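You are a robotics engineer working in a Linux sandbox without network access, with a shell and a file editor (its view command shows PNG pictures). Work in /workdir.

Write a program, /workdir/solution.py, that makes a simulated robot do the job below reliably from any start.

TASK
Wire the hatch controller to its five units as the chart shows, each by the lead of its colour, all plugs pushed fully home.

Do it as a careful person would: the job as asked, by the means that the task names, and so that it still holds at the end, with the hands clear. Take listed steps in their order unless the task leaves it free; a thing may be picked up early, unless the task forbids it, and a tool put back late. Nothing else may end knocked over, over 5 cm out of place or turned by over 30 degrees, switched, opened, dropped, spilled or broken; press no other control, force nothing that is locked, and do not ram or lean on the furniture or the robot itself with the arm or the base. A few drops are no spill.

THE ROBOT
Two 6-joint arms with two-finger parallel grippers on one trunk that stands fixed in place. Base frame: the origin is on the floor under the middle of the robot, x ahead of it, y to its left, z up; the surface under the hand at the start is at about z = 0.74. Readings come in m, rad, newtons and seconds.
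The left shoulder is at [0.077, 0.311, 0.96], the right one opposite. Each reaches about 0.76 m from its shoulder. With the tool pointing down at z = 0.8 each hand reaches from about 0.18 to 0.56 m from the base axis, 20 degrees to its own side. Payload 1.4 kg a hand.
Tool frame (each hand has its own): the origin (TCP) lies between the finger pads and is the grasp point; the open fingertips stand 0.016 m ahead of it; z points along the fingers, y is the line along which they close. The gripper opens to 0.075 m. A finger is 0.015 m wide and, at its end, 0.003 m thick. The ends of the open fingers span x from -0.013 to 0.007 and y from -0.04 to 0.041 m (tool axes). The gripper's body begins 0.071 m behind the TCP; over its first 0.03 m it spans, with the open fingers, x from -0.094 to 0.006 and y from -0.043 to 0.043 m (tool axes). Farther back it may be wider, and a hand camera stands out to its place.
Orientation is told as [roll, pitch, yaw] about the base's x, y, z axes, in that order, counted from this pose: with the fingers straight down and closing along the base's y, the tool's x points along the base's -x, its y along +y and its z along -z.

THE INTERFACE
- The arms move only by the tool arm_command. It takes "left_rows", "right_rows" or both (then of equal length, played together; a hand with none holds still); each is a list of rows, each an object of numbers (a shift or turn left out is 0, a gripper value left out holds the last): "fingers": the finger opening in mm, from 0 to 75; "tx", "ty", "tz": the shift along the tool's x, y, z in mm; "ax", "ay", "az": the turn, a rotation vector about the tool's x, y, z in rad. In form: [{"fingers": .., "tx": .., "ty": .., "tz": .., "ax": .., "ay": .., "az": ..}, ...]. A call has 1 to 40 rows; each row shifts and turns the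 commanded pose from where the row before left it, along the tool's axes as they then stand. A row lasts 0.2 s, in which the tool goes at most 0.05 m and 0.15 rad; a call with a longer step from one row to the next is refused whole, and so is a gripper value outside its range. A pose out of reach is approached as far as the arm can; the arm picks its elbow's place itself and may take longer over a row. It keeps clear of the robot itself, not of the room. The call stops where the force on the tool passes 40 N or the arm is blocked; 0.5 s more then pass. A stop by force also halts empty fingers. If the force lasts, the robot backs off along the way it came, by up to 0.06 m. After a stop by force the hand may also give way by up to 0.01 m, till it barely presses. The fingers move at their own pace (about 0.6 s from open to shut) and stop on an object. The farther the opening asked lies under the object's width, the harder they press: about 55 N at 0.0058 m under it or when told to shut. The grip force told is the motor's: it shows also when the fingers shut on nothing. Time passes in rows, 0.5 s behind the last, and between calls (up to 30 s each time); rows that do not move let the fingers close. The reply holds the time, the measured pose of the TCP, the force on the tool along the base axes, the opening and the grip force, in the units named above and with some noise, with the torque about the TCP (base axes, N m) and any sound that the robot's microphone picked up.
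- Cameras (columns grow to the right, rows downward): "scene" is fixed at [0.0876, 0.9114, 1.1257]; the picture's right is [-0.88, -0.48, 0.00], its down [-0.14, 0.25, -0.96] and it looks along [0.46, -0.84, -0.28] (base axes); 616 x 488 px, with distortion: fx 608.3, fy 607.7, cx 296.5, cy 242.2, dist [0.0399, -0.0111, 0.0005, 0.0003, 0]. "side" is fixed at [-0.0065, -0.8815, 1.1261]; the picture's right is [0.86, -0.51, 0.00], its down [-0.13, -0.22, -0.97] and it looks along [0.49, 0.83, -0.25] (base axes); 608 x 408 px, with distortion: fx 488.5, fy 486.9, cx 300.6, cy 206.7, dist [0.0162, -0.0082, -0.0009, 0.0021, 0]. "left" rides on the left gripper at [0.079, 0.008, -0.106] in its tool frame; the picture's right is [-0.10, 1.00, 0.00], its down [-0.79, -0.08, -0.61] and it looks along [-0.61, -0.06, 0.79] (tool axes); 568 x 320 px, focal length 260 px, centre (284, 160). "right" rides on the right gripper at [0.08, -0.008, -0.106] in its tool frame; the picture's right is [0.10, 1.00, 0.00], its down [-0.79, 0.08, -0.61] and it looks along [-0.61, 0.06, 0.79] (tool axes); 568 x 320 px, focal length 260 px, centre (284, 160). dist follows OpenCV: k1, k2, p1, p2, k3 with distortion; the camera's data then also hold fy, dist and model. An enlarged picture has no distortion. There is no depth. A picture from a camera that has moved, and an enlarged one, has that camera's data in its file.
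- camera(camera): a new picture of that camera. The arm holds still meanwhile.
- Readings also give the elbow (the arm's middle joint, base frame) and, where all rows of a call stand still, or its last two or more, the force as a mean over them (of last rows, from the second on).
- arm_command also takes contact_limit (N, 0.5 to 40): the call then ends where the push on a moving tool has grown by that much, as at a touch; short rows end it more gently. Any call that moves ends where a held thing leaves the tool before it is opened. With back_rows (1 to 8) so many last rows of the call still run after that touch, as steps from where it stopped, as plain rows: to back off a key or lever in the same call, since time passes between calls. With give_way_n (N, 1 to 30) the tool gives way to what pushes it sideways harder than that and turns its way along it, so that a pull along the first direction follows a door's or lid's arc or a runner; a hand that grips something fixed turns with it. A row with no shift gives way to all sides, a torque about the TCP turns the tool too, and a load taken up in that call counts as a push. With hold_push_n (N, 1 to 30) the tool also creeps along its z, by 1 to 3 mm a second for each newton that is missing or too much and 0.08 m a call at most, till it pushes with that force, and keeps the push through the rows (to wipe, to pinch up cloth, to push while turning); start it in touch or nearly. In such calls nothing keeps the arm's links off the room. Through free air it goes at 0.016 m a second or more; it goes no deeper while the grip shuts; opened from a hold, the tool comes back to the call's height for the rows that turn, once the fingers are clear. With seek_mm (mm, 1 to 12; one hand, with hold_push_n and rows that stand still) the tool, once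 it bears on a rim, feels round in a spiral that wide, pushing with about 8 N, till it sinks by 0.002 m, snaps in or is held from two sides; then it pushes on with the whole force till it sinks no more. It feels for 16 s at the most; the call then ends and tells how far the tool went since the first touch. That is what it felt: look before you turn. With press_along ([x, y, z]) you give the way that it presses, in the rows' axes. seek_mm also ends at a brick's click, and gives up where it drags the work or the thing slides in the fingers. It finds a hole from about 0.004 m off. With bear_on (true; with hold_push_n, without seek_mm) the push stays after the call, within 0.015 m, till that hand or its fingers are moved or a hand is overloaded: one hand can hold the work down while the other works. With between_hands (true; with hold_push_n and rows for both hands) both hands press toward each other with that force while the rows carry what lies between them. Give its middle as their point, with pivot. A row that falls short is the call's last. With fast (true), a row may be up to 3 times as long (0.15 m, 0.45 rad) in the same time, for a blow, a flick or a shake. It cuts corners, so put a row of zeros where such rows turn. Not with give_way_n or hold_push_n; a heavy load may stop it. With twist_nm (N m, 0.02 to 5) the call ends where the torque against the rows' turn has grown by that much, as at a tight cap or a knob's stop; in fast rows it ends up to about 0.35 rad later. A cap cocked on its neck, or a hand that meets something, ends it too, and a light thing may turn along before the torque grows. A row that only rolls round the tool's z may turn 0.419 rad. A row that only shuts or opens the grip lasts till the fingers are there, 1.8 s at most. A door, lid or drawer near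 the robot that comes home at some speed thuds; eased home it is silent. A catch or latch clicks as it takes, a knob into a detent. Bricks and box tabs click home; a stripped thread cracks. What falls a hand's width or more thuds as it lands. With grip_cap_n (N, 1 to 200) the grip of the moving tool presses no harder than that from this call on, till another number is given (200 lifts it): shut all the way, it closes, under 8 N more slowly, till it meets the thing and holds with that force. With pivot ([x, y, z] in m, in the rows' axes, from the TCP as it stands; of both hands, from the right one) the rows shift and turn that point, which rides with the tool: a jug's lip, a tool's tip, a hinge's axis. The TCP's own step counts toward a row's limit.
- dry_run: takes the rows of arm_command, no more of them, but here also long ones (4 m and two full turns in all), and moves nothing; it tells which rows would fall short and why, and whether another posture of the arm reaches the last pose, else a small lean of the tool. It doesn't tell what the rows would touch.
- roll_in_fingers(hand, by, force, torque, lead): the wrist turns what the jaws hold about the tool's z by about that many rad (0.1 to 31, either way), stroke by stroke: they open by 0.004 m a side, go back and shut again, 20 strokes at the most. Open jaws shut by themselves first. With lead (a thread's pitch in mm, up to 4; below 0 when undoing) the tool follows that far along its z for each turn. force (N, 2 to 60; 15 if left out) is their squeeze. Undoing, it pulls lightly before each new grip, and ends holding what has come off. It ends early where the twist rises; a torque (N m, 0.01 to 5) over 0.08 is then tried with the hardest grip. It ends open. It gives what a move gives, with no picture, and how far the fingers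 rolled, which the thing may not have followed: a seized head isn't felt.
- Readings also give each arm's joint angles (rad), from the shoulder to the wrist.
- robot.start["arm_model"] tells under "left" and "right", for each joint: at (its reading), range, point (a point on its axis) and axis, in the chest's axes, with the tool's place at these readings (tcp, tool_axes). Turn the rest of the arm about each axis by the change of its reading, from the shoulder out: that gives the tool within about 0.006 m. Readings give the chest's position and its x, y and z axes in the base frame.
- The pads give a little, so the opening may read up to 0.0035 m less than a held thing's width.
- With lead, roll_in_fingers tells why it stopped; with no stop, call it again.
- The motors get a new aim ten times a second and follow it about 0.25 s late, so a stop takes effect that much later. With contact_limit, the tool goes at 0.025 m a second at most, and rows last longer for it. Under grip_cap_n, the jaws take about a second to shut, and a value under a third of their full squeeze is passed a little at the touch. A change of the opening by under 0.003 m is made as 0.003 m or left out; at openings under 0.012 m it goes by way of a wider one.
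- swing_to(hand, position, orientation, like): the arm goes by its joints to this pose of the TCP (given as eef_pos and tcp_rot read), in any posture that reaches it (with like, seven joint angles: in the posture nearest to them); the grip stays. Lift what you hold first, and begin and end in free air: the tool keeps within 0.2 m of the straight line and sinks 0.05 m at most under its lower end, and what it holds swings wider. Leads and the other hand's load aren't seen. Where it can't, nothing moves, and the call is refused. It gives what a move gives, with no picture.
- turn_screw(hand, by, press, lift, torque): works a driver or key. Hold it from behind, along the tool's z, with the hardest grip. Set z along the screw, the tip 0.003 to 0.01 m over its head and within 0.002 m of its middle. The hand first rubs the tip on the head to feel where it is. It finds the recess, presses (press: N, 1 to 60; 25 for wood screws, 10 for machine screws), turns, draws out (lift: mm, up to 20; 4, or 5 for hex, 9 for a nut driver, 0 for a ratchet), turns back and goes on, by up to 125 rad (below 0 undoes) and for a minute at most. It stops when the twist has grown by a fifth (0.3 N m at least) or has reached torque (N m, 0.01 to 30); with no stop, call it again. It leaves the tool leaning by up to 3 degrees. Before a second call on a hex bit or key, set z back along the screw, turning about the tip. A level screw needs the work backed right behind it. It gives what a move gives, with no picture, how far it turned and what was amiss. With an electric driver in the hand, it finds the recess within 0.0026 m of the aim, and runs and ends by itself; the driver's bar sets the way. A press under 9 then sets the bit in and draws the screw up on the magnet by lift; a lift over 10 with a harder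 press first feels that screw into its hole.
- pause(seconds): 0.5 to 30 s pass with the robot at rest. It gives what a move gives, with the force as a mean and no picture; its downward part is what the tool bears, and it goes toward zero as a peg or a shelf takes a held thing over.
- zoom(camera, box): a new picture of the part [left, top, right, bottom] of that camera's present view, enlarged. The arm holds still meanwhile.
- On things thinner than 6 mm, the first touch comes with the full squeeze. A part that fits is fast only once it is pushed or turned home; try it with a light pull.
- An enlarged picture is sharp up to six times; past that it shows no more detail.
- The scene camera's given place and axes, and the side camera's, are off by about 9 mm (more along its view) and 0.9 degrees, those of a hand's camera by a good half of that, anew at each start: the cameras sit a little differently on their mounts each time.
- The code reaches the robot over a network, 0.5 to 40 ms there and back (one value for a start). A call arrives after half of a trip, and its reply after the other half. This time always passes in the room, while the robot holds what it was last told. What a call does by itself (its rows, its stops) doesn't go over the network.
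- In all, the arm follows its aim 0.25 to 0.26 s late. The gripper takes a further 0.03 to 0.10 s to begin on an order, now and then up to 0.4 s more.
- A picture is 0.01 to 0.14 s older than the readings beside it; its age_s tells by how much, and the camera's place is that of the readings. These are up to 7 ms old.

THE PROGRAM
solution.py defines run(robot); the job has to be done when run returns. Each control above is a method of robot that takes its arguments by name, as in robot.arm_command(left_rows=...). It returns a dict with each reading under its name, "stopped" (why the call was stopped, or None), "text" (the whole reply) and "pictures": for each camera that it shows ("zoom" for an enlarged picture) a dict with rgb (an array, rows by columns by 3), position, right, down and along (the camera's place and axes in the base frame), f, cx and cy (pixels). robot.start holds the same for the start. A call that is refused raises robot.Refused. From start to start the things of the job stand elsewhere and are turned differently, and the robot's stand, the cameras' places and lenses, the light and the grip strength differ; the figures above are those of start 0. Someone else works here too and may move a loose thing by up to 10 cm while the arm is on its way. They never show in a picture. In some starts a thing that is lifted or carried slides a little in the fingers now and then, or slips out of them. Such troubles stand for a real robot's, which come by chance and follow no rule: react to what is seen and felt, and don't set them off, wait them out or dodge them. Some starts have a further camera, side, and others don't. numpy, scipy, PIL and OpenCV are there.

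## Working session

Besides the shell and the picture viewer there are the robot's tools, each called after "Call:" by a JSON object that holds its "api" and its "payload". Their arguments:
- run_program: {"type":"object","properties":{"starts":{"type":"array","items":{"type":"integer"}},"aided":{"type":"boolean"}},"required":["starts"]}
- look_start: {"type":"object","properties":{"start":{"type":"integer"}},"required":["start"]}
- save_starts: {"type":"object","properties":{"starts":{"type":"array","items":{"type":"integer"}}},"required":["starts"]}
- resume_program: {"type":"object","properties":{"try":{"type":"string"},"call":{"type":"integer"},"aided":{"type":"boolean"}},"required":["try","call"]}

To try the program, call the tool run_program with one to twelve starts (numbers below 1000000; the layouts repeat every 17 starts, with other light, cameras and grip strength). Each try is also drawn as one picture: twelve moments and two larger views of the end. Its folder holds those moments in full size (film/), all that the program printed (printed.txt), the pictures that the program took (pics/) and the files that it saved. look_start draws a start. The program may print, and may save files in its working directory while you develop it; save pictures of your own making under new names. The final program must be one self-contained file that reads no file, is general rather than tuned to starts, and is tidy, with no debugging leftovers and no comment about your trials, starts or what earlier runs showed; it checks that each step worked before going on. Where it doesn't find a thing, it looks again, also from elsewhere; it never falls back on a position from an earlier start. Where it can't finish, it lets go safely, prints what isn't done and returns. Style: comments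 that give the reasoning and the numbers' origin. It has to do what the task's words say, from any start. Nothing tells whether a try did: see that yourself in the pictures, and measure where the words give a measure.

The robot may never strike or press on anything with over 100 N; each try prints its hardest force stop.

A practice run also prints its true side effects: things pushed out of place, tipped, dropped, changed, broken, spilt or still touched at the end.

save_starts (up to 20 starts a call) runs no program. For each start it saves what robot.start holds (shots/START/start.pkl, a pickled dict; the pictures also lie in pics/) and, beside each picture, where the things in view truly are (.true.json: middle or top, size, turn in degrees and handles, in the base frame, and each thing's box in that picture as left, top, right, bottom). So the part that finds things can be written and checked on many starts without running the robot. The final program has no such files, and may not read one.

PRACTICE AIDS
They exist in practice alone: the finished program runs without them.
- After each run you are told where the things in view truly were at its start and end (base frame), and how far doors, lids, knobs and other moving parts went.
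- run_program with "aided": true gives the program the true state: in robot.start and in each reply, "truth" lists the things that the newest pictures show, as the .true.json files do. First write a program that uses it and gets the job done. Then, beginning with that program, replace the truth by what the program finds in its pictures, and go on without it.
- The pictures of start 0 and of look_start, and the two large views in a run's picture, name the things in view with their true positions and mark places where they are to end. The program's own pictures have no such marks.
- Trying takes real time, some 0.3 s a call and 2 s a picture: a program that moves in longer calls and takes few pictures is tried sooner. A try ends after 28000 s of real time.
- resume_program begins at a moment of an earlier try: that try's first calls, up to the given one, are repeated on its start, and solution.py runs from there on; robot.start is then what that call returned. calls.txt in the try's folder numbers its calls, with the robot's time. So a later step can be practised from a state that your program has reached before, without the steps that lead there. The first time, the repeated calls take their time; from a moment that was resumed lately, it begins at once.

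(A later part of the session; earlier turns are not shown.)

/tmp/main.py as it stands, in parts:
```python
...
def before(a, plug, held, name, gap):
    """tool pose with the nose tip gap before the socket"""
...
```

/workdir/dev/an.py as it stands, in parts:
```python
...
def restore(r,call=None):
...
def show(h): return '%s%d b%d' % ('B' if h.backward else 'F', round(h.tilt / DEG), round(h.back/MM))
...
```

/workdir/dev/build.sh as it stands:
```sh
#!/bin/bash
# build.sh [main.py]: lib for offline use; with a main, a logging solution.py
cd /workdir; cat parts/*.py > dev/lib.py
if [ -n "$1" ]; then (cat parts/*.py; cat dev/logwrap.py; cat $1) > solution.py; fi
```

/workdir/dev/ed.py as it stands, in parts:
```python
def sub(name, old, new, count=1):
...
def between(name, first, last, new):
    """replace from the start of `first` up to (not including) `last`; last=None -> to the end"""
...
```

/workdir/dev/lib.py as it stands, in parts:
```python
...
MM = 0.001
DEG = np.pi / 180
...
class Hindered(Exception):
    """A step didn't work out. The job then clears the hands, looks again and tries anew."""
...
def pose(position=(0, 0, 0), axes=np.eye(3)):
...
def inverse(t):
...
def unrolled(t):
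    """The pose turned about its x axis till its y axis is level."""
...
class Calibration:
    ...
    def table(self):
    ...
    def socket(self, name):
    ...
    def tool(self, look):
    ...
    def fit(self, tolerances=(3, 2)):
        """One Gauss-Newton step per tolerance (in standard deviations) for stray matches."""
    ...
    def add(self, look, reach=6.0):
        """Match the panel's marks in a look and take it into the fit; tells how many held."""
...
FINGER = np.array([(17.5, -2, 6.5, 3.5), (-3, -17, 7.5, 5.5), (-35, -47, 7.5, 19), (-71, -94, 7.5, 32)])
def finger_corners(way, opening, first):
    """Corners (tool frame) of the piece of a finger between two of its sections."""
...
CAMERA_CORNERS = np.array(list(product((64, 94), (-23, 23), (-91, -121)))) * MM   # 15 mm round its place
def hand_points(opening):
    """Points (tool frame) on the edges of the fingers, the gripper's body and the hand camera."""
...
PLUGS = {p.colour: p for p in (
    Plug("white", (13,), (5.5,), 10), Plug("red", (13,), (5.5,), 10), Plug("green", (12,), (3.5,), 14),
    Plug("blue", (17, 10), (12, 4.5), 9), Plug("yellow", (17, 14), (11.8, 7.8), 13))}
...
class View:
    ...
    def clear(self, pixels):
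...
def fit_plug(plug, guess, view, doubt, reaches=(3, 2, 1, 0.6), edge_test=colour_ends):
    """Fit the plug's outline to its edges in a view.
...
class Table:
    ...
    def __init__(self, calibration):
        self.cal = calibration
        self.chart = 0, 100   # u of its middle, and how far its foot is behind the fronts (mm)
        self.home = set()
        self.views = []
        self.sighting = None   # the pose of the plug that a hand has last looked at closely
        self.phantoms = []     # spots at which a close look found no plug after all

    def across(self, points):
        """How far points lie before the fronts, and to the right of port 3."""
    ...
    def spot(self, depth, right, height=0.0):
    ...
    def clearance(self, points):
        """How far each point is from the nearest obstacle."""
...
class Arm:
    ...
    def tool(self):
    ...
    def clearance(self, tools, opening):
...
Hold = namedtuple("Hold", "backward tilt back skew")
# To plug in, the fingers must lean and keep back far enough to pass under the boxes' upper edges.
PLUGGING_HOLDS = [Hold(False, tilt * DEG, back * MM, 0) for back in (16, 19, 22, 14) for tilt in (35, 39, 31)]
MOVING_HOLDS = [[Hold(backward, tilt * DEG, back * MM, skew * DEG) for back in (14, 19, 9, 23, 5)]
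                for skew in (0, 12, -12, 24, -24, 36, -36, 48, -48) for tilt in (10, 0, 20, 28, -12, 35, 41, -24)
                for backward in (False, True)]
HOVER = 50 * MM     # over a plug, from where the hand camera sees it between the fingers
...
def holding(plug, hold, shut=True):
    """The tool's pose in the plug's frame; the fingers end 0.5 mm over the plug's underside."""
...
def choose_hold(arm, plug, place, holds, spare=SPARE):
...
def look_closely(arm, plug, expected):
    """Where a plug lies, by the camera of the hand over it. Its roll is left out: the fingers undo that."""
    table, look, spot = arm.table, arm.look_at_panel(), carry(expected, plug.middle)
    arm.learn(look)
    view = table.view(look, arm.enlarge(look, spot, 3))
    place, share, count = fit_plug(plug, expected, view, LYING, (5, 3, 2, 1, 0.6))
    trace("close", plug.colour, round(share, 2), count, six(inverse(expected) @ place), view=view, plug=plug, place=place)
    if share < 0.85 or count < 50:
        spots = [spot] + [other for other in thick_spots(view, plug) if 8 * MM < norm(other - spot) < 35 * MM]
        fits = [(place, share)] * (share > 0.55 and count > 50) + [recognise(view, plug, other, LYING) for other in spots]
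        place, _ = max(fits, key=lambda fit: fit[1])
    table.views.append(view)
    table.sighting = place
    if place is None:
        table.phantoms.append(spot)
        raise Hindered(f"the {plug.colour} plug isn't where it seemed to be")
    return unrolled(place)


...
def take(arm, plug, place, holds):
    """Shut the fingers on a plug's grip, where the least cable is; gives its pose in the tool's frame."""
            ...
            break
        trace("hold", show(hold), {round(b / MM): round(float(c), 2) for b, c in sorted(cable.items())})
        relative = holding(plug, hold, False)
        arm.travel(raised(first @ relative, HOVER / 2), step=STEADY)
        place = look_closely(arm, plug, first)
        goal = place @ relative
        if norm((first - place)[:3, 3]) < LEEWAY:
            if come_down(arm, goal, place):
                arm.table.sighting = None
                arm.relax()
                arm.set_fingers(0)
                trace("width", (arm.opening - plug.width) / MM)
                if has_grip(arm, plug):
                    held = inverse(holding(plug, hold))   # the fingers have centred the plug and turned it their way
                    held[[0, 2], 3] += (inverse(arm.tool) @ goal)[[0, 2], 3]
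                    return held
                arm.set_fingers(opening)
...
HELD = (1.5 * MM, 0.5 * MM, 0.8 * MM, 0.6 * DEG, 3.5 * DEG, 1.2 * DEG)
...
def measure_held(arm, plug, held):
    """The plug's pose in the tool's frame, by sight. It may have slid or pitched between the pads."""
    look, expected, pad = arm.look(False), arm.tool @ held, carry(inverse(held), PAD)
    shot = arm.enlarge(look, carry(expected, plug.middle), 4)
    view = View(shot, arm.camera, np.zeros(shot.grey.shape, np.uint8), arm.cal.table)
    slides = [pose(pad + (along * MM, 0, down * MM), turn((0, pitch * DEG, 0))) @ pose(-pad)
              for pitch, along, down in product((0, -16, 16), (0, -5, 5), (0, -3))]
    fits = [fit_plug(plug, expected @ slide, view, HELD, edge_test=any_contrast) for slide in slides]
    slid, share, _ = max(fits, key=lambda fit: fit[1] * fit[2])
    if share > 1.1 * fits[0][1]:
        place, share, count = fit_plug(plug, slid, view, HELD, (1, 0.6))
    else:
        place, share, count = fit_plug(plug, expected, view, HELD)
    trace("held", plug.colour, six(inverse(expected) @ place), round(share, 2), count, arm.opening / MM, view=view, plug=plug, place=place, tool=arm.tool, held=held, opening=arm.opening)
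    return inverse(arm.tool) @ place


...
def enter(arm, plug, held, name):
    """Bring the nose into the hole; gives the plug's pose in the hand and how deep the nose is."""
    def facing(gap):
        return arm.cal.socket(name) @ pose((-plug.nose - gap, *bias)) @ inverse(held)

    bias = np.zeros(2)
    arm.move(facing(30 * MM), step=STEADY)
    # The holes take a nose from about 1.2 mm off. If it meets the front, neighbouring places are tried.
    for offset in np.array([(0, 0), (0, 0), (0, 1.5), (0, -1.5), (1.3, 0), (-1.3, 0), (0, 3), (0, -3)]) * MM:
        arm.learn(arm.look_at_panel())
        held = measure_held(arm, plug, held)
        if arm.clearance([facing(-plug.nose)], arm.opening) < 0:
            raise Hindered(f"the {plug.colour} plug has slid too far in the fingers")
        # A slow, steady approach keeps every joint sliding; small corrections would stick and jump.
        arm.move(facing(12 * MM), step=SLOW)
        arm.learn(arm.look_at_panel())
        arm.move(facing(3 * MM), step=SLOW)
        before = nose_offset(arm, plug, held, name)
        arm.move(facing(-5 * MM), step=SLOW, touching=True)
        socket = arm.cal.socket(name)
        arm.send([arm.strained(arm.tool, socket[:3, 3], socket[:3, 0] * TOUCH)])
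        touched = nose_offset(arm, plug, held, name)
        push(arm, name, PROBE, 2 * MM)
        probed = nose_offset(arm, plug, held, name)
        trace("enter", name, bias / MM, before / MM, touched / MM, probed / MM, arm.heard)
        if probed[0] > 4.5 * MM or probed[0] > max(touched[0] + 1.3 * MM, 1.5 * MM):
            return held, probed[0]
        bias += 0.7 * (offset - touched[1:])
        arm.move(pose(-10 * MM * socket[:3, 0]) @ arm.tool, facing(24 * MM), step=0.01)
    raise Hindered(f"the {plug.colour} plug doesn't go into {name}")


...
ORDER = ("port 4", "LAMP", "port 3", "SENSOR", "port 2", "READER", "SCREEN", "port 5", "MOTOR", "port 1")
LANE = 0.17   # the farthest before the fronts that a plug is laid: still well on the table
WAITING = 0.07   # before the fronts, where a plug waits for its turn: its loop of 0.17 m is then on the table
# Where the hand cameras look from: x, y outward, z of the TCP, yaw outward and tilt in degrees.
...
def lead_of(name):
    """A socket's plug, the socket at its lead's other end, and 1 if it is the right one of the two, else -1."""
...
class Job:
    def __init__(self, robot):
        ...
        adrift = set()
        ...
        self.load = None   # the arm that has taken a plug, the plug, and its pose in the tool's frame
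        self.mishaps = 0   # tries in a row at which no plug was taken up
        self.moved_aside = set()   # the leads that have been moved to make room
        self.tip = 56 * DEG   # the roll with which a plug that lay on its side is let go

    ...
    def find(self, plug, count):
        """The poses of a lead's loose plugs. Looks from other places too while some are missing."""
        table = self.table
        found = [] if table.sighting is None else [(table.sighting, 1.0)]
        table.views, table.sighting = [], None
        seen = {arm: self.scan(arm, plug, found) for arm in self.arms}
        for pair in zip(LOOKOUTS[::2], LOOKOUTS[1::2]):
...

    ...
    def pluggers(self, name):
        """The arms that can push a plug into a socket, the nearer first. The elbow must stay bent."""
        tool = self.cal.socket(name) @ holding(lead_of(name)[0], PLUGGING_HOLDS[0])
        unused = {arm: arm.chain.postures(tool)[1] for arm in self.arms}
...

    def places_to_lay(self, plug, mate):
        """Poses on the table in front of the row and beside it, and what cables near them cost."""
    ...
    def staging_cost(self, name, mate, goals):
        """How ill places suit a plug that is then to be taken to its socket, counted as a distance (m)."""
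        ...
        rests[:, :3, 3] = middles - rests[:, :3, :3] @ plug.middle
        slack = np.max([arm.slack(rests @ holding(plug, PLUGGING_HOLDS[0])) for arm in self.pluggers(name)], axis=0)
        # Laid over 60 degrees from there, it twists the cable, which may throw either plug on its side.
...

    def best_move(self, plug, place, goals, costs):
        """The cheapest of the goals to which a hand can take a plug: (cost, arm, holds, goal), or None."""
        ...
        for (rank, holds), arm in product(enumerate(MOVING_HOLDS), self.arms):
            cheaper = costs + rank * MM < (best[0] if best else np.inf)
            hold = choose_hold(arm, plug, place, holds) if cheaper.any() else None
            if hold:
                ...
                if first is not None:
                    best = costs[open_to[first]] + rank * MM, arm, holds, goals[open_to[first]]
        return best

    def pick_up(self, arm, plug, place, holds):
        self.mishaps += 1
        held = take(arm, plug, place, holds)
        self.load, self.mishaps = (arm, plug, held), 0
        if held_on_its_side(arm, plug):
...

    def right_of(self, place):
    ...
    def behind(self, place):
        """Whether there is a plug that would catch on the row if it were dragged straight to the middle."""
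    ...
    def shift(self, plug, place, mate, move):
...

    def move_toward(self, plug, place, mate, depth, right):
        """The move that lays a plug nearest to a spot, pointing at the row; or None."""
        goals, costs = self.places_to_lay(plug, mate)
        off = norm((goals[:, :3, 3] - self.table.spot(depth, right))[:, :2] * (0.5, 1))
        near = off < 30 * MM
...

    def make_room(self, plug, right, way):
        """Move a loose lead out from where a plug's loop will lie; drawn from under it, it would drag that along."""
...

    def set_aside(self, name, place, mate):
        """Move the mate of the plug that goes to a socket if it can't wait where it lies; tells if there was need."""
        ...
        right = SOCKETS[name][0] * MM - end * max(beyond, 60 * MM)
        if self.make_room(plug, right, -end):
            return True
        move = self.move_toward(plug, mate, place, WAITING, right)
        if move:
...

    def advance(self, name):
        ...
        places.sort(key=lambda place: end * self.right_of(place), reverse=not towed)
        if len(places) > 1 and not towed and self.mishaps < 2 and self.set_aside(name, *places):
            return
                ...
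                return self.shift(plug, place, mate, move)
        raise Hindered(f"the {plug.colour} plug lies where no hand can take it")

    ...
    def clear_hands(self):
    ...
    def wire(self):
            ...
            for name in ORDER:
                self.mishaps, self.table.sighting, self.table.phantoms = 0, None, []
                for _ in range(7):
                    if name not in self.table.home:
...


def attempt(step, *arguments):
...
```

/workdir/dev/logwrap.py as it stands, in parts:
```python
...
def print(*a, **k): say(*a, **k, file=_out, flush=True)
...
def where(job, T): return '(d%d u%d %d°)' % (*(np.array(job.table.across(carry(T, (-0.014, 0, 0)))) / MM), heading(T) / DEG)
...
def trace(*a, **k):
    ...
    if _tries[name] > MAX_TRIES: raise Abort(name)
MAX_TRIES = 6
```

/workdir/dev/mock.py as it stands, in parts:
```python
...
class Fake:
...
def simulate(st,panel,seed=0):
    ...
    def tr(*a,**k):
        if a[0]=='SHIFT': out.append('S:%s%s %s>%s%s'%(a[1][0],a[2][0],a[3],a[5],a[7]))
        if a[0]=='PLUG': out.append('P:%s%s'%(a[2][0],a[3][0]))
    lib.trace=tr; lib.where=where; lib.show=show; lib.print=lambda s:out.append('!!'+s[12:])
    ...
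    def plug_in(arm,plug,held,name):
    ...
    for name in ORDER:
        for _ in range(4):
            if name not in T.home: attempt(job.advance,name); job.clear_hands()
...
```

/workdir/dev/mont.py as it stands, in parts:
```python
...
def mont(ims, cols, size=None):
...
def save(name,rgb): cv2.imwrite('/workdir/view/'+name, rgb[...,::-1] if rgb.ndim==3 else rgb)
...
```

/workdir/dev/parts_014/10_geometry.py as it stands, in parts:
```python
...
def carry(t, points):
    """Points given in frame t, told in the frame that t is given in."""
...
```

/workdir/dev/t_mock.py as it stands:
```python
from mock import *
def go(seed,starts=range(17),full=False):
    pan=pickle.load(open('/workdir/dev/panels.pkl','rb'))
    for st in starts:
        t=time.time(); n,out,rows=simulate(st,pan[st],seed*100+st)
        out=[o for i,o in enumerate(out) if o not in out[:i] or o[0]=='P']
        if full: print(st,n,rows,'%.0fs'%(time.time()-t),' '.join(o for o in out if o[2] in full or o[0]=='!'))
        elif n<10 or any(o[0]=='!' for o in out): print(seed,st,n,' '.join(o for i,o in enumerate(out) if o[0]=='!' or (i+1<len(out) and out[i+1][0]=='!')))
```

View /workdir/view/a.png

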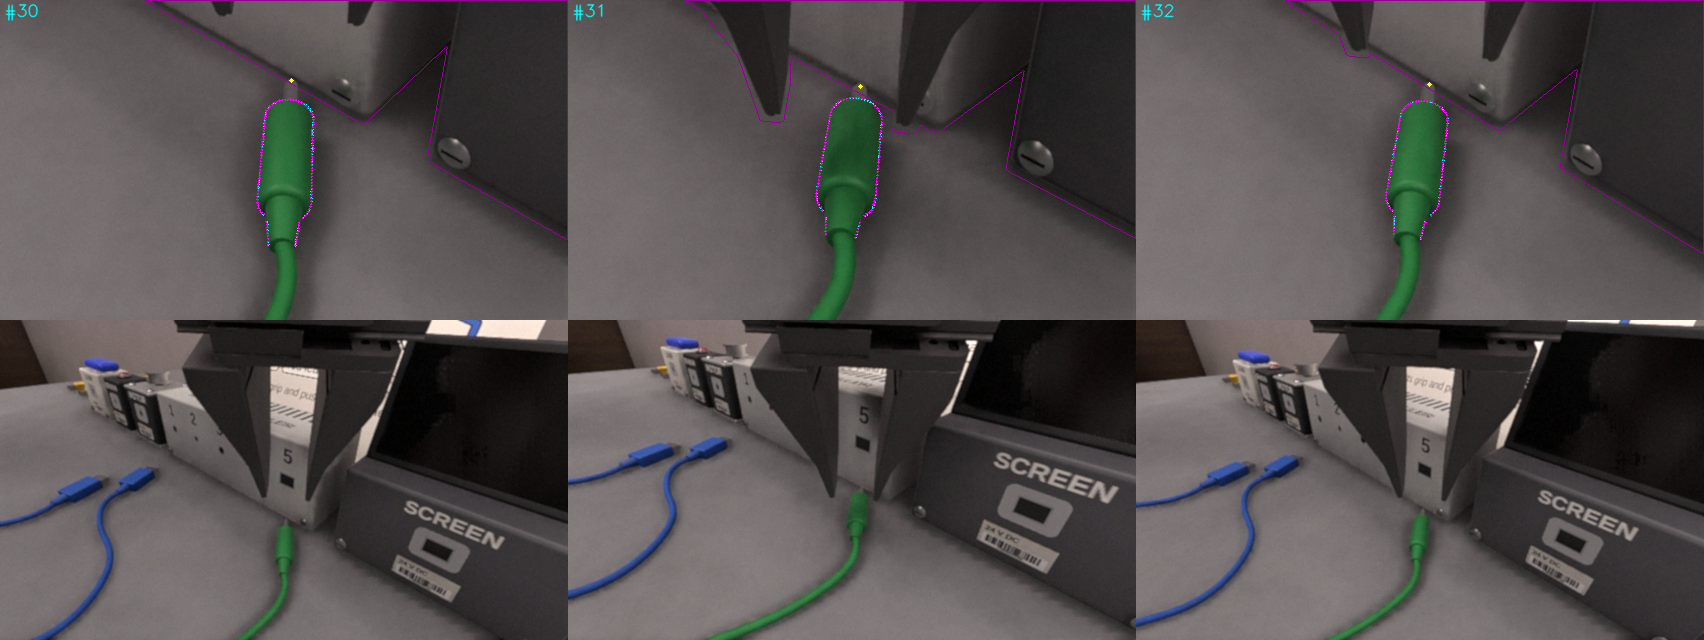

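```bash
cd /workdir; sed -n '/^# .*gripper/,$p' parts/10_geometry.py | head -70; grep -n "def hand_points" -B22 -A22 parts/*.py | cut -d- -f3- | head -80; dev/py <<'EOF'
r=R(15,31); job=restore(r,224); arm=job.arms[1]
for i in (229,233,234):
    o=r.log[i][2]; print(i,r.log[i][0],o['right_wrist_force'],o['right_moment'],o['right_gripper_width'])
arm.q=r.q(233,'right'); P=hand_points(0.022); c=job.table.clearance(carry(arm.tool,P)); 
for k in np.argsort(c)[:4]: print(P[k]/MM,c[k]/MM,np.array(job.table.across(carry(arm.tool,P[k])))/MM,(carry(arm.tool,P[k])[2]-job.cal.table)/MM)
print(arm.q,arm.chain.low,arm.chain.high)
EOF
```

```text
                     for z, back, front, thick in FINGER[first:first + 2]
                     for x in (back, front) for y in (0, thick)])


def fill_outline(image, pixels, value=1):
    hull = cv2.convexHull(np.round(np.clip(pixels, -1e4, 1e4) * 16).astype(np.int32))
    cv2.fillConvexPoly(image, hull, value, shift=4)


def gripper_mask(shot, mount, opening):
    """The pixels that the hand's own gripper hides."""
    mask, to_camera = np.zeros(shot.grey.shape, np.uint8), inverse(mount)
    body = np.array([(x, y, z) for x in (-94, 8) for y in (-75, 75) for z in (-60, -75)]) * MM
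    pieces = [finger_corners(way, opening, i) for way in (-1, 1) for i in range(len(FINGER) - 1)]
    for corners in pieces + [body]:
        fill_outline(mask, shot.pixels(carry(to_camera, corners)))
    return cv2.dilate(mask, disc(shot.f * 0.008))


CAMERA_CORNERS = np.array(list(product((64, 94), (-23, 23), (-91, -121)))) * MM   # 15 mm round its place


parts/35_fingers.py:54:def hand_points(opening):
    """Points (tool frame) on the edges of the fingers, the gripper's body and the hand camera."""
    fingers = [np.linspace(*np.split(finger_corners(way, opening, i), 2), 6).reshape(-1, 3)
               for way in (-1, 1) for i in range(len(FINGER) - 1)]
    body = np.array(list(product((-94, -60, -27, 6), (-48, 0, 48), (-71, -100, -135, -170)))) * MM
    return np.vstack(fingers + [body, CAMERA_CORNERS])Traceback (most recent call last):
  File "/tmp/_p.py", line 4, in <module>
    o=r.log[i][2]; print(i,r.log[i][0],o['right_wrist_force'],o['right_moment'],o['right_gripper_width'])
                                       ~^^^^^^^^^^^^^^^^^^^^^
KeyError: 'right_wrist_force'
```

```bash
cd /workdir; grep -n "^FINGER" -B3 -A3 parts/10_geometry.py; sed -n 1,12p parts/35_fingers.py; dev/py <<'EOF'
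r=R(15,31); job=restore(r,224); arm=job.arms[1]
for i in (228,232,233):
    o=r.log[i][2]; print(i,r.log[i][0],o['right_wrist_force'],o['right_moment'],o['right_gripper_width'])
arm.q=r.q(232,'right'); P=hand_points(0.022); c=job.table.clearance(carry(arm.tool,P)); 
for k in np.argsort(c)[:4]: print(P[k]/MM,c[k]/MM,np.array(job.table.across(carry(arm.tool,P[k])))/MM,(carry(arm.tool,P[k])[2]-job.cal.table)/MM)
print(arm.q,arm.chain.low,arm.chain.high)
for p in [(6,y,z) for y in (-75,-60,-48,48,60,75) for z in (-60,-71)]:
    w=carry(arm.tool,np.array(p)*MM); print(p,np.array(job.table.across(w))/MM,round((w[2]-job.cal.table)/MM),round(job.table.clearance(w)/MM))
EOF
ls runs/015_start31/film runs/004*/ | head -40
```

```text
3-# ---------------------------------------------------------------- geometry
4-# Poses are 4x4 matrices. Lengths are in metres unless a comment says mm.
5-
6:FINGERS_DOWN = np.diag([-1.0, 1.0, -1.0])   # tool axes at roll = pitch = yaw = 0
7-
8-
9-def norm(v):


def find_fingertip(shot, mount, point):
    """Slopes of the ray to the fingertip at a point of the tool's frame, dark against the table."""
    to_camera, way = inverse(mount), np.sign(point[1])
    seen = carry(to_camera, point)
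    expected, scale = shot.pixels(seen), shot.f / seen[2] * MM
    # The finger's round end is the outline's foremost point, looking ahead and a little outward.
    ahead = shot.pixels(carry(to_camera, point + (0, 0.25 * way * MM, MM))) - expected
    grey = blur(shot.grey, 1.0)
    cut = cv2.threshold(np.minimum(grey, np.percentile(grey, 70)).astype(np.uint8), 0, 1, cv2.THRESH_OTSU)[0]
    dark = cv2.morphologyEx((grey <= cut).astype(np.uint8), cv2.MORPH_OPEN, disc(scale))
228 arm_command [-0.9, -0.3, 1.1] [-0.06, 0.05, -0.05] 0.022
232 arm_command [-5.5, -0.9, 10.7] [0.14, -0.73, -0.06] 0.0217
233 arm_command [-1.6, -0.1, -2.3] [0.03, 0.0, -0.03] 0.022
[-41.  -27.3 -28.6] 8.5758307133004 [  1.37 109.47] 69.36188785951292
[-47. -11. -35.] 9.97912604623301 [ 8.41 94.33] 77.37826836016315
[-47. -11. -35.] 9.97912604623301 [ 8.41 94.33] 77.37826836016315
[-47. -30. -35.] 10.019303874325923 [ -3.1  109.45] 77.3766702080424
[ 0.41  0.8   1.58  0.48  1.47 -0.19] [-2.58 -1.54  0.03 -1.54  0.03 -2.06] [3.02 2.06 3.05 1.54 3.11 2.06]
(6, -75, -60) [ 16.02 180.55] 84 22
(6, -75, -71) [ 18.89 182.74] 94 32
(6, -60, -60) [ 25.1  168.62] 84 30
(6, -60, -71) [ 27.97 170.8 ] 94 38
(6, -48, -60) [ 32.37 159.07] 84 36
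(6, -48, -71) [ 35.24 161.25] 94 44
(6, 48, -60) [90.51 82.67] 84 91
(6, 48, -71) [93.38 84.86] 94 96
(6, 60, -60) [97.77 73.12] 84 98
(6, 60, -71) [100.65  75.31] 94 103
(6, 75, -60) [106.86  61.19] 84 107
(6, 75, -71) [109.73  63.38] 94 112
runs/004_start0/:
calls.txt
film
film.png
log.pkl
pics
printed.txt
solution.py

runs/004_start12/:
calls.txt
film
film.png
log.pkl
pics
printed.txt
solution.py

runs/004_start13/:
calls.txt
film
film.png
log.pkl
pics
printed.txt
solution.py

runs/004_start16/:
calls.txt
film
film.png
log.pkl
pics
printed.txt
solution.py

runs/015_start31/film:
00_0s.png
01_27s.png
02_55s.png
```

```bash
cd /workdir; sed -n 22,36p parts/35_fingers.py; ls runs/004_start0/pics | wc -l; ls runs/004_start0/pics | sed 's/^[0-9]*_//' | sort | uniq -c; ls runs/00[1-3]*/pics | sed 's/^[0-9]*_//' | sort | uniq -c | sort -rn | head; dev/py <<'EOF'
r=R(15,31); job=restore(r,224); arm=job.arms[1]
for name in ('port 3','port 4','port 5','LAMP','SCREEN'):
    p=lead_of(name)[0]; print(name,[(show(h),round(arm.clearance([job.cal.socket(name)@holding(p,h)],p.width)/MM,1)) for h in PLUGGING_HOLDS[:3]+PLUGGING_HOLDS[-3:]])
im=cv2.imread('/workdir/start0/pics/000_side.png')[...,::-1]; im2=cv2.imread('/workdir/start0/pics/000_scene.png')[...,::-1]
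save('a.png',mont([cv2.resize(im,(912,612)),cv2.resize(im2[:413],(912,612))],2))
EOF
```

```text
    return shot.slopes(min(tips, key=lambda t: norm(t - expected))) if tips else None


# Sections of a finger, in mm: tool z, least and greatest x, thickness. From the brief and close-ups.
FINGER = np.array([(17.5, -2, 6.5, 3.5), (-3, -17, 7.5, 5.5), (-35, -47, 7.5, 19), (-71, -94, 7.5, 32)])


def finger_corners(way, opening, first):
    """Corners (tool frame) of the piece of a finger between two of its sections."""
    return np.array([(x * MM, way * (opening / 2 + y * MM), z * MM)
                     for z, back, front, thick in FINGER[first:first + 2]
                     for x in (back, front) for y in (0, thick)])


def fill_outline(image, pixels, value=1):
396
     35 left.json
     35 left.png
     35 right.json
     35 right.png
      1 scene.json
      1 scene.png
      1 side.json
      1 side.png
    126 zoom.json
    126 zoom.png
    139 zoom.png
    139 zoom.json
     47 left.png
     47 left.json
     45 right.png
     45 right.json
     13 side.png
     13 side.json
     13 scene.png
     13 scene.json
port 3 [('F35 b16', np.float64(8.9)), ('F39 b16', np.float64(10.5)), ('F31 b16', np.float64(6.7)), ('F35 b14', np.float64(6.9)), ('F39 b14', np.float64(8.5)), ('F31 b14', np.float64(4.7))]
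port 4 [('F35 b16', np.float64(8.9)), ('F39 b16', np.float64(10.5)), ('F31 b16', np.float64(6.7)), ('F35 b14', np.float64(6.9)), ('F39 b14', np.float64(8.5)), ('F31 b14', np.float64(4.7))]
port 5 [('F35 b16', np.float64(8.9)), ('F39 b16', np.float64(10.5)), ('F31 b16', np.float64(6.7)), ('F35 b14', np.float64(6.9)), ('F39 b14', np.float64(8.5)), ('F31 b14', np.float64(4.7))]
LAMP [('F35 b16', np.float64(8.9)), ('F39 b16', np.float64(10.5)), ('F31 b16', np.float64(6.4)), ('F35 b14', np.float64(6.9)), ('F39 b14', np.float64(8.5)), ('F31 b14', np.float64(4.7))]
SCREEN [('F35 b16', np.float64(9.1)), ('F39 b16', np.float64(10.5)), ('F31 b16', np.float64(6.8)), ('F35 b14', np.float64(7.1)), ('F39 b14', np.float64(8.5)), ('F31 b14', np.float64(4.8))]
```

View /workdir/view/a.png

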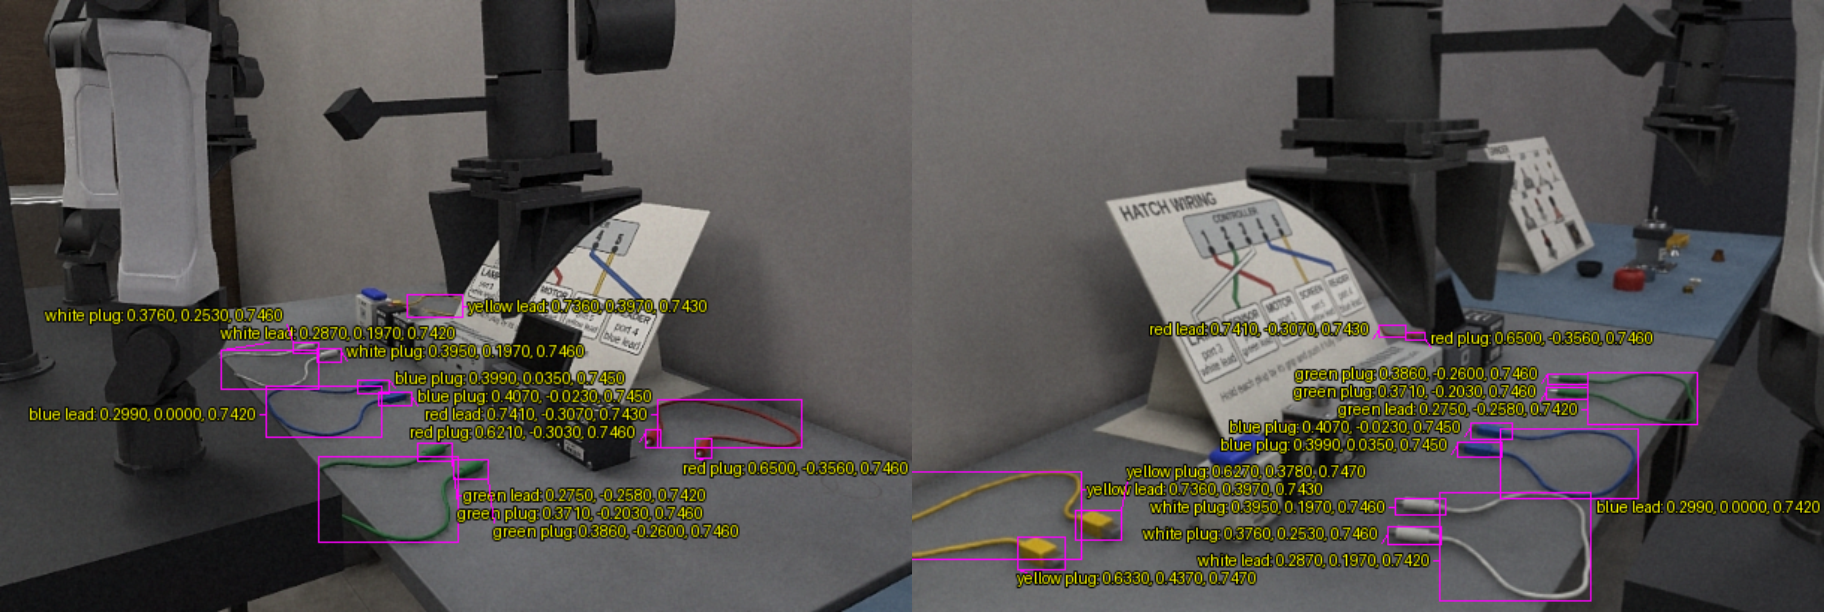

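```bash
cd /workdir; dev/py <<'EOF'
def dense(opening):
    P=[]
    for way in (-1,1):
        for z in np.arange(-71,17.6,1.5):
            b,f,t=[np.interp(z,FINGER[::-1,0],FINGER[::-1,k]) for k in (1,2,3)]
            for y in np.linspace(0,t,8): P+=[(b,way*(opening*500+y),z),(f,way*(opening*500+y),z)]
    return np.array(P)*MM
for n,st,i,side,op in ((15,31,232,1,0.022),(14,21,542,1,0.027)):
    r=R(n,st); job=restore(r,i+40); arm=job.arms[side]; arm.play[:]=0; arm.lag[:]=0
    arm.q=r.q(i,arm.side); P=dense(op); c=job.table.clearance(carry(arm.tool,P))
    for k in np.argsort(c)[:1]: print(P[k]/MM,c[k]/MM,np.array(job.table.across(carry(arm.tool,P[k])))/MM,(carry(arm.tool,P[k])[2]-job.cal.table)/MM)
    o=r.log[i][2]; print(o[arm.side+'_wrist_force'],o[arm.side+'_moment'],arm.q, 'tcp',arm.tool[:3,3],'cam',carry(arm.tool,CAMERA_CORNERS).min(0),job.cal.table)
# all 'down' with z error > 2.5: force
for n,st in ((14,18),(14,21),(14,32),(14,28),(15,19),(15,31),(15,35),(15,45)):
    r=R(n,st); last=''
    for l in open(r.dir+'/out.txt'):
        w=l.split()
        if len(w)>3 and w[2] in('PLUG','SHIFT'): last=' '.join(w[2:9]); side='left' if ' left ' in l else 'right'
        if len(w)>3 and w[2]=='hold': h=' '.join(w[3:5])
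        if len(w)>3 and w[2]=='down':
            e=np.array(l[l.index('[')+1:l.index(']')].split(),float)
            if e[2]>2.5: o=r.log[int(w[0])-1][2]; print(st,w[0],last,h,e,o[side+'_wrist_force'],o[side+'_moment'])
EOF
```

```text
[-44.19 -18.6  -32.  ] 5.0470325623824195 [  4.25 102.84] 74.01439556100087
[-5.5, -0.9, 10.7] [0.14, -0.73, -0.06] [ 0.41  0.8   1.58  0.48  1.47 -0.19] tcp [ 0.47 -0.1   0.76] cam [ 0.36 -0.2   0.82] 0.7340051351250683
[  7.5  -39.54 -54.5 ] 64.66780375996902 [ 103.97 -195.58] 73.3084149027371
[-2.7, -5.0, 1.5] [0.0, 0.01, 0.03] [ 0.98  1.28  0.66  0.79  1.07 -0.95] tcp [0.35 0.22 0.77] cam [0.37 0.08 0.78] 0.7343012677641895
18 459 SHIFT blue left (d112 u-46 -26°) -> F28 b9 [-2.14 -0.03  3.01] [-2.8, 0.4, 6.4] [0.1, 0.06, 0.01]
18 460 SHIFT blue left (d112 u-46 -26°) -> F28 b9 [-1.93  0.24  3.03] [-3.1, 1.4, 7.7] [0.1, 0.07, -0.03]
18 569 SHIFT yellow left (d-182 u-356 -175°) -> B28 b14 [-0.15 -2.57  2.64] [-4.0, -1.6, 1.1] [-0.04, 0.04, 0.06]
21 543 PLUG port 5 yellow right (d162 u-214 F35 b22 [  7.29 -10.09  15.54] [-2.7, -5.0, 1.5] [0.0, 0.01, 0.03]
21 544 PLUG port 5 yellow right (d162 u-214 F35 b22 [ 8.25 -8.38 14.72] [5.6, 6.2, 5.8] [-0.08, 0.15, -0.01]
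21 553 PLUG port 5 yellow right (d162 u-214 F39 b16 [ 1.65 -1.89  3.14] [-4.8, -5.7, 1.5] [-0.04, -0.03, -0.05]
21 717 PLUG port 1 red left (d180 u151 F35 b16 [ 0.55 -1.83  3.54] [-3.9, 4.7, 5.0] [0.04, -0.01, 0.0]
21 718 PLUG port 1 red left (d180 u151 F35 b16 [3.52 1.71 4.48] [-2.3, 0.6, 2.0] [-0.03, 0.11, 0.0]
32 698 PLUG port 1 red left (d175 u172 F35 b16 [4.35 1.29 3.82] [0.8, 1.6, 1.4] [0.05, -0.03, 0.06]
28 249 SHIFT green left (d205 u144 0°) -> F-12 b14 [ 2.63 -4.88  4.58] [-1.5, 1.9, 0.8] [0.08, -0.02, -0.02]
19 309 SHIFT green left (d211 u157 9°) -> F-24 b14 [ 0.6  -2.7   3.75] [-2.4, 4.1, 1.1] [0.07, 0.01, 0.06]
19 311 SHIFT green left (d211 u157 9°) -> F-24 b14 [-0.25  1.31  3.54] [-1.6, 3.1, 2.8] [0.14, -0.05, -0.04]
19 313 SHIFT green left (d211 u157 9°) -> F-24 b14 [-1.46  0.49  3.12] [6.3, -5.2, 5.0] [0.29, 0.0, -0.07]
19 611 PLUG port 5 yellow right (d162 u-218 F35 b16 [ 0.91 -1.91  2.71] [-1.5, -4.4, 1.5] [-0.01, 0.06, -0.01]
31 145 SHIFT white right (d135 u-87 101°) -> F10 b9 [ 3.47 -2.36  3.  ] [-3.1, -4.6, 0.6] [-0.03, 0.04, 0.05]
31 233 SHIFT green right (d28 u97 34°) -> F20 b23 [-3.5   0.85 11.4 ] [-5.5, -0.9, 10.7] [0.14, -0.73, -0.06]
45 365 SHIFT green right (d201 u206 2°) -> F-12 b14 [-1.78 -1.06  3.38] [0.2, -0.7, 5.7] [-0.02, -0.09, 0.03]
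45 367 SHIFT green right (d201 u206 2°) -> F-12 b14 [3.92 1.74 3.  ] [0.4, 1.6, 7.6] [-0.15, -0.11, -0.01]
45 369 SHIFT green right (d201 u206 2°) -> F-12 b14 [-0.55 -0.43  2.81] [-0.8, -0.3, 7.6] [-0.06, -0.08, -0.05]
45 399 SHIFT green left (d205 u142 -2°) -> F-12 b14 [ 3.76 -2.59  3.98] [-6.3, 7.3, 1.2] [0.04, -0.07, 0.01]
45 403 SHIFT green left (d205 u142 -2°) -> F-12 b14 [ 2.08 -2.6   3.09] [-2.0, 1.5, 2.0] [0.04, -0.02, -0.03]
```

```bash
cd /workdir; dev/py <<'EOF'
from ed import *
sub('35','''# Sections of a finger, in mm: tool z, least and greatest x, thickness. From the brief and close-ups.
FINGER = np.array([(17.5, -2, 6.5, 3.5), (-3, -17, 7.5, 5.5), (-35, -47, 7.5, 19), (-71, -94, 7.5, 32)])''','''# Sections of a finger, in mm: tool z, least and greatest x, thickness. From the brief and close-ups.
FINGER = np.array([(17.5, -2, 6.5, 3.5), (-3, -18, 7.5, 5.5), (-35, -54, 7.5, 19), (-71, -96, 7.5, 32)])''')
sub('35','''    fingers = [np.linspace(*np.split(finger_corners(way, opening, i), 2), 6).reshape(-1, 3)
               for way in (-1, 1) for i in range(len(FINGER) - 1)]
''','''    edges = np.vstack([np.linspace(*np.split(finger_corners(way, opening, i), 2), 6).reshape(-1, 3)
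                       for way in (-1, 1) for i in range(len(FINGER) - 1)])
    backs = (edges[::4] + edges[1::4]) / 2   # a box's corner would fit between a finger's two rear edges
''')
sub('35','np.vstack(fingers + [body, CAMERA_CORNERS])','np.vstack([edges, backs, body, CAMERA_CORNERS])')
# held
between('70','    slid, share, _ = max','    trace("held"','''    slid, contrast, _ = max(fits, key=lambda fit: fit[1])
    place, share, count = fit_plug(plug, expected, view, HELD)
    other = fit_plug(plug, slid, view, HELD, (1, 0.6))
    if contrast > 1.1 * fits[0][1] and other[1] > 1.1 * share:   # either test alone is misled by the fingers' shadow
        place, share, count = other
''')
between('70','    def facing(gap):','    arm.move(facing(30','''    def facing(gap):
        return arm.cal.socket(name) @ pose((-plug.nose - gap, *(offset - drift))) @ inverse(held)

    offset, drift = np.zeros((2, 2))
''')
sub('70','''    # The holes take a nose from about 1.2 mm off. If it meets the front, neighbouring places are tried.
    for offset in np.array([(0, 0), (0, 0), (0, 1.5), (0, -1.5), (1.3, 0), (-1.3, 0), (0, 3), (0, -3)]) * MM:
''','''    # The holes take a nose from about 1 mm off, and the arm comes in within 0.7 mm on average. So if
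    # the nose meets the front, the same aim is tried again before its neighbours.
    for offset in np.array([(0, 0)] * 3 + [(0, 1.5), (0, -1.5), (1.2, 0), (-1.2, 0), (0, 3)]) * MM:
''')
sub('70','trace("enter", name, bias / MM','trace("enter", name, (offset - drift) / MM')
sub('70','        bias += 0.7 * (offset - touched[1:])\n','        drift += 0.35 * (before[1:] - offset)\n')
# sightings by colour
sub('45','self.sighting = None   # the pose of the plug that a hand has last looked at closely\n        self.phantoms = []     #','self.sightings = {}   # by colour, the pose of a plug that a hand has looked at closely but not moved\n        self.phantoms = []    #')
sub('60','''    table.sighting = place
    if place is None:
        table.phantoms.append(spot)
''','''    if place is None:
        table.sightings.clear()
        table.phantoms.append(spot)
''')
sub('60','''    return unrolled(place)
''','''    table.sightings = {plug.colour: place}
    return unrolled(place)
''')
sub('60','arm.table.sighting = None','arm.table.sightings.clear()')
sub('80','''        found = [] if table.sighting is None else [(table.sighting, 1.0)]
        table.views, table.sighting = [], None
''','''        found = [(place, 1.0) for colour, place in table.sightings.items() if colour == plug.colour]
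        table.views, table.sightings = [], {}
''')
# plugging holds with skew
between('60','PLUGGING_HOLDS = [','MOVING_HOLDS = [','''PLUGGING_HOLDS = [[Hold(False, tilt * DEG, back * MM, skew) for back in (16, 19, 22, 14) for tilt in (35, 39, 31)]
                  for skew in SKEWS]
''')
sub('60','''MOVING_HOLDS = [[Hold(backward, tilt * DEG, back * MM, skew * DEG) for back in (14, 19, 9, 23, 5)]
                for skew in (0, 12, -12, 24, -24, 36, -36, 48, -48) for tilt in (10, 0, 20, 28, -12, 35, 41, -24)
                for backward in (False, True)]''','''MOVING_HOLDS = [[Hold(backward, tilt * DEG, back * MM, skew) for back in (14, 19, 9, 23, 5)]
                for skew in SKEWS for tilt in (10, 0, 20, 28, -12, 35, 41, -24) for backward in (False, True)]''')
sub('60','# To plug in, the fingers','SKEWS = np.array([0, 12, -12, 24, -24, 36, -36, 48, -48]) * DEG\n# To plug in, the fingers')
sub('80','holding(lead_of(name)[0], PLUGGING_HOLDS[0])','holding(lead_of(name)[0], PLUGGING_HOLDS[0][0])')
sub('80','holding(plug, PLUGGING_HOLDS[0])','holding(plug, PLUGGING_HOLDS[0][0])')
between('80','    def make_room','    def set_aside','''    def make_room(self, name, mate, right):
        """Move the leads that have their turn while a plug waits from where its loop will lie; tells if any did.

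        Drawn out from under that loop, they would drag it along.
        """
        _, other, end = lead_of(name)
        meanwhile = {lead_of(later)[0] for later in ORDER[ORDER.index(name) + 1:ORDER.index(other)]}
        unchecked = [plug for plug in PLUGS.values() if plug in meanwhile - self.checked]
        for plug in unchecked:
            self.checked.add(plug)
            places = self.find(plug, 2)
            loop = np.mean([self.right_of(place @ pose((-LOOP_BACK, 0, 0))) for place in places])
            if not -end * self.right_of(mate) < -end * loop < -end * right + LOOP_RADIUS + 40 * MM:
                continue
            for rank, farther in enumerate((0.205, 0.14)):   # its far plug first, so that the lead doesn't cross
                places = sorted(self.find(plug, 2) if rank else places, key=lambda place: end * self.right_of(place))
                move = self.move_toward(plug, places[-rank], places[rank - 1], right - end * farther)
                if move:
                    attempt(self.shift, plug, places[-rank], places[rank - 1], move)
                    self.clear_hands()
        return bool(unchecked)

''')
sub('80','if self.make_room(plug, right, -end):','if self.make_room(name, mate, right):')
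sub('80','self.move_toward(plug, mate, place, WAITING, right)','self.move_toward(plug, mate, place, right)')
sub('80','''    def move_toward(self, plug, place, mate, depth, right):
        """The move that lays a plug nearest to a spot, pointing at the row; or None."""''','''    def move_toward(self, plug, place, mate, right):
        """The move that lays a plug to wait about so far to the right, pointing at the row; or None."""''')
sub('80','self.table.spot(depth, right))[:, :2] * (0.5, 1))','self.table.spot(WAITING, right))[:, :2] * (0.5, 1))')
sub('80','self.moved_aside = set()   # the leads that have been moved to make room','self.checked = set()   # the plugs whose leads are out of the way of those that wait')
sub('80','WAITING = 0.07 ','''# Two plugs that lie side by side have their cable behind them in a loop with this centre and radius.
LOOP_BACK, LOOP_RADIUS = 0.13, 0.095
WAITING = 0.07 ''')
sub('80','its loop of 0.17 m is then on the table','its loop is then on the table')
sub('80','self.mishaps = 0   # tries in a row at which no plug was taken up','''self.mishaps = []   # the holds of the last tries in a row at which no plug was taken up
        self.shifts = 0     # how often a plug has been laid down on its way to the present socket''')
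sub('80','''        self.mishaps += 1
        held = take(arm, plug, place, holds)
        self.load, self.mishaps = (arm, plug, held), 0''','''        self.mishaps.append(holds)
        held = take(arm, plug, place, holds)
        self.load, self.mishaps = (arm, plug, held), []''')
sub('80','''            cheaper = costs + rank * MM < (best[0] if best else np.inf)
''','''            handicap = rank * MM + 0.1 * self.mishaps.count(holds)
            cheaper = costs + handicap < (best[0] if best else np.inf)
''')
sub('80','best = costs[open_to[first]] + rank * MM,','best = costs[open_to[first]] + handicap,')
between('80','        if len(places) > 1 and not towed and self.mishaps','        raise Hindered(f"the {plug.colour} plug lies where','''        if len(places) > 1 and not towed and len(self.mishaps) < 2 and self.set_aside(name, *places):
            return
        unseen = places[0] if other not in self.table.home and self.behind(places[0]) else None   # then it is near
        for place, mate in zip(places, places[::-1] if len(places) > 1 else [unseen]):
            if not self.behind(mate) and len(self.mishaps) % 3 < 2:
                # The more often laying it down hasn't turned it far enough, the more askew the hand may come.
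                for holds, arm in product(PLUGGING_HOLDS[:3 + 2 * self.shifts], self.pluggers(name)):
                    if choose_hold(arm, plug, place, holds):
                        trace("PLUG", name, plug.colour, arm.side, where(self, place), show(holds[0]))
                        return plug_in(arm, plug, self.pick_up(arm, plug, place, holds), name)
            goals, costs = self.places_to_lay(plug, mate)
            costs += self.staging_cost(name, self.cal.socket(other) if other in self.table.home else mate, goals)
            move = self.best_move(plug, place, goals, costs)
            if move:
                self.shifts += 1
                return self.shift(plug, place, mate, move)
''')
sub('80','self.mishaps, self.table.sighting, self.table.phantoms = 0, None, []','self.mishaps, self.shifts, self.table.sightings, self.table.phantoms = [], 0, {}, []')
sub('80','for _ in range(7):','for _ in range(9):')
EOF
sed -i 's/^MAX_TRIES = 6/MAX_TRIES = 8/' dev/logwrap.py
sed -i "s/if a\[0\]=='PLUG': out.append('P:%s%s'%(a\[2\]\[0\],a\[3\]\[0\]))/if a[0]=='PLUG': out.append('P:%s%s%s'%(a[2][0],a[3][0],a[5][3:]))/; s/for _ in range(4):/job.shifts=0\n        for _ in range(5):/" dev/mock.py
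dev/build.sh; dev/py <<'EOF'
from t_mock import go
go(0,range(17),full='bwg')
EOF
```

```text
0 10 1767 4s S:br (d97 u31 3°)>(d90 u95 0°)F10 P:br P:wl P:wl S:gr (d133 u211 14°)>(d105 u-204 59°)F35 P:gl P:gl P:br
1 10 1722 3s S:gr (d132 u214 -4°)>(d90 u305 0°)F10 S:gr (d129 u155 -3°)>(d90 u245 0°)F10 S:bl (d70 u-28 -4°)>(d90 u95 0°)F10 P:bl S:wl (d45 u-273 -4°)>(d90 u-234 0°)F20 P:wl P:wl P:gl P:gl P:br
2 10 1738 4s S:gr (d194 u225 14°)>(d120 u305 0°)F-12 S:gr (d210 u164 14°)>(d120 u245 0°)F-12 S:br (d106 u61 -3°)>(d90 u95 0°)F10 P:br P:wl P:wl S:gr (d120 u245 3°)>(d105 u-234 59°)F28 P:gl P:gr P:br
3 10 1740 4s S:gr (d73 u149 28°)>(d90 u305 0°)F10 S:gr (d101 u96 28°)>(d90 u245 0°)F10 S:br (d65 u-56 -7°)>(d90 u95 0°)F10 P:br P:wl P:wl S:gr (d90 u245 0°)>(d105 u-219 50°)F20 P:gl P:gr P:br
4 10 1626 3s P:br S:wl (d191 u-192 -23°)>(d90 u-189 0°)F10 P:wl P:wl P:gl P:gl P:br
5 10 1631 4s S:bl (d49 u-74 -1°)>(d90 u95 0°)F10 P:br P:wl P:wl S:gr (d74 u243 8°)>(d105 u-219 59°)F28 P:gl P:gl P:br
6 10 1475 3s P:br P:wl P:wl P:gls-12 P:gl P:br
7 10 1487 3s P:br P:wl P:wl P:gl P:gl P:br
8 10 1829 4s S:gr (d121 u263 -3°)>(d90 u305 0°)F10 S:gr (d118 u204 -3°)>(d90 u245 0°)F10 S:bl (d111 u46 -3°)>(d90 u95 0°)F10 P:br P:wl P:wl S:gr (d90 u245 5°)>(d105 u-204 59°)F35 P:gl P:gl P:br
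9 10 1485 3s P:bl P:wl P:wl P:gl P:gl P:br
10 10 1553 3s P:bl P:wl P:wl P:gl P:gl P:br
11 10 1626 4s P:br P:wl P:wl S:gr (d200 u219 4°)>(d120 u215 0°)F-12 S:gl (d205 u158 4°)>(d105 u-219 59°)B10 P:gl P:gl P:br
12 10 1749 4s S:gr (d65 u297 -19°)>(d90 u305 0°)F10 S:gr (d46 u241 -19°)>(d90 u245 0°)F20 S:bl (d58 u49 -13°)>(d90 u95 0°)F10 P:bl P:wl P:wl P:gl P:gl P:br
13 10 1626 4s S:br (d54 u-53 20°)>(d90 u95 0°)F20 P:br P:wl P:wl S:gr (d164 u194 19°)>(d105 u-219 59°)F35 P:gl P:gl P:br
14 10 1773 4s S:gr (d62 u136 -19°)>(d90 u305 0°)F10 S:gr (d33 u89 6°)>(d90 u245 0°)F20 S:br (d56 u-73 21°)>(d90 u95 0°)F20 P:br P:wl P:wl S:gr (d90 u245 5°)>(d105 u-189 59°)F28 P:gl P:gl P:br
15 10 1544 3s P:br P:wl P:wr S:gr (d112 u234 37°)>(d105 u-249 50°)F20 P:gl P:gr P:br
16 10 1758 4s S:gr (d108 u224 -25°)>(d90 u305 0°)F10 S:gr (d88 u169 -7°)>(d90 u245 0°)F10 S:bl (d60 u-11 37°)>(d90 u95 0°)F20 P:br P:wl P:wl S:gr (d90 u245 8°)>(d105 u-159 59°)F28 P:gl P:gl P:br
```

```bash
cd /workdir; sed -i 's/LOOP_RADIUS + 40 \* MM/LOOP_RADIUS + 30 * MM/' parts/80_job.py; dev/build.sh dev/main.py; dev/py <<'EOF'
from t_mock import go
go(1)
EOF
```

```text
(no output)
```

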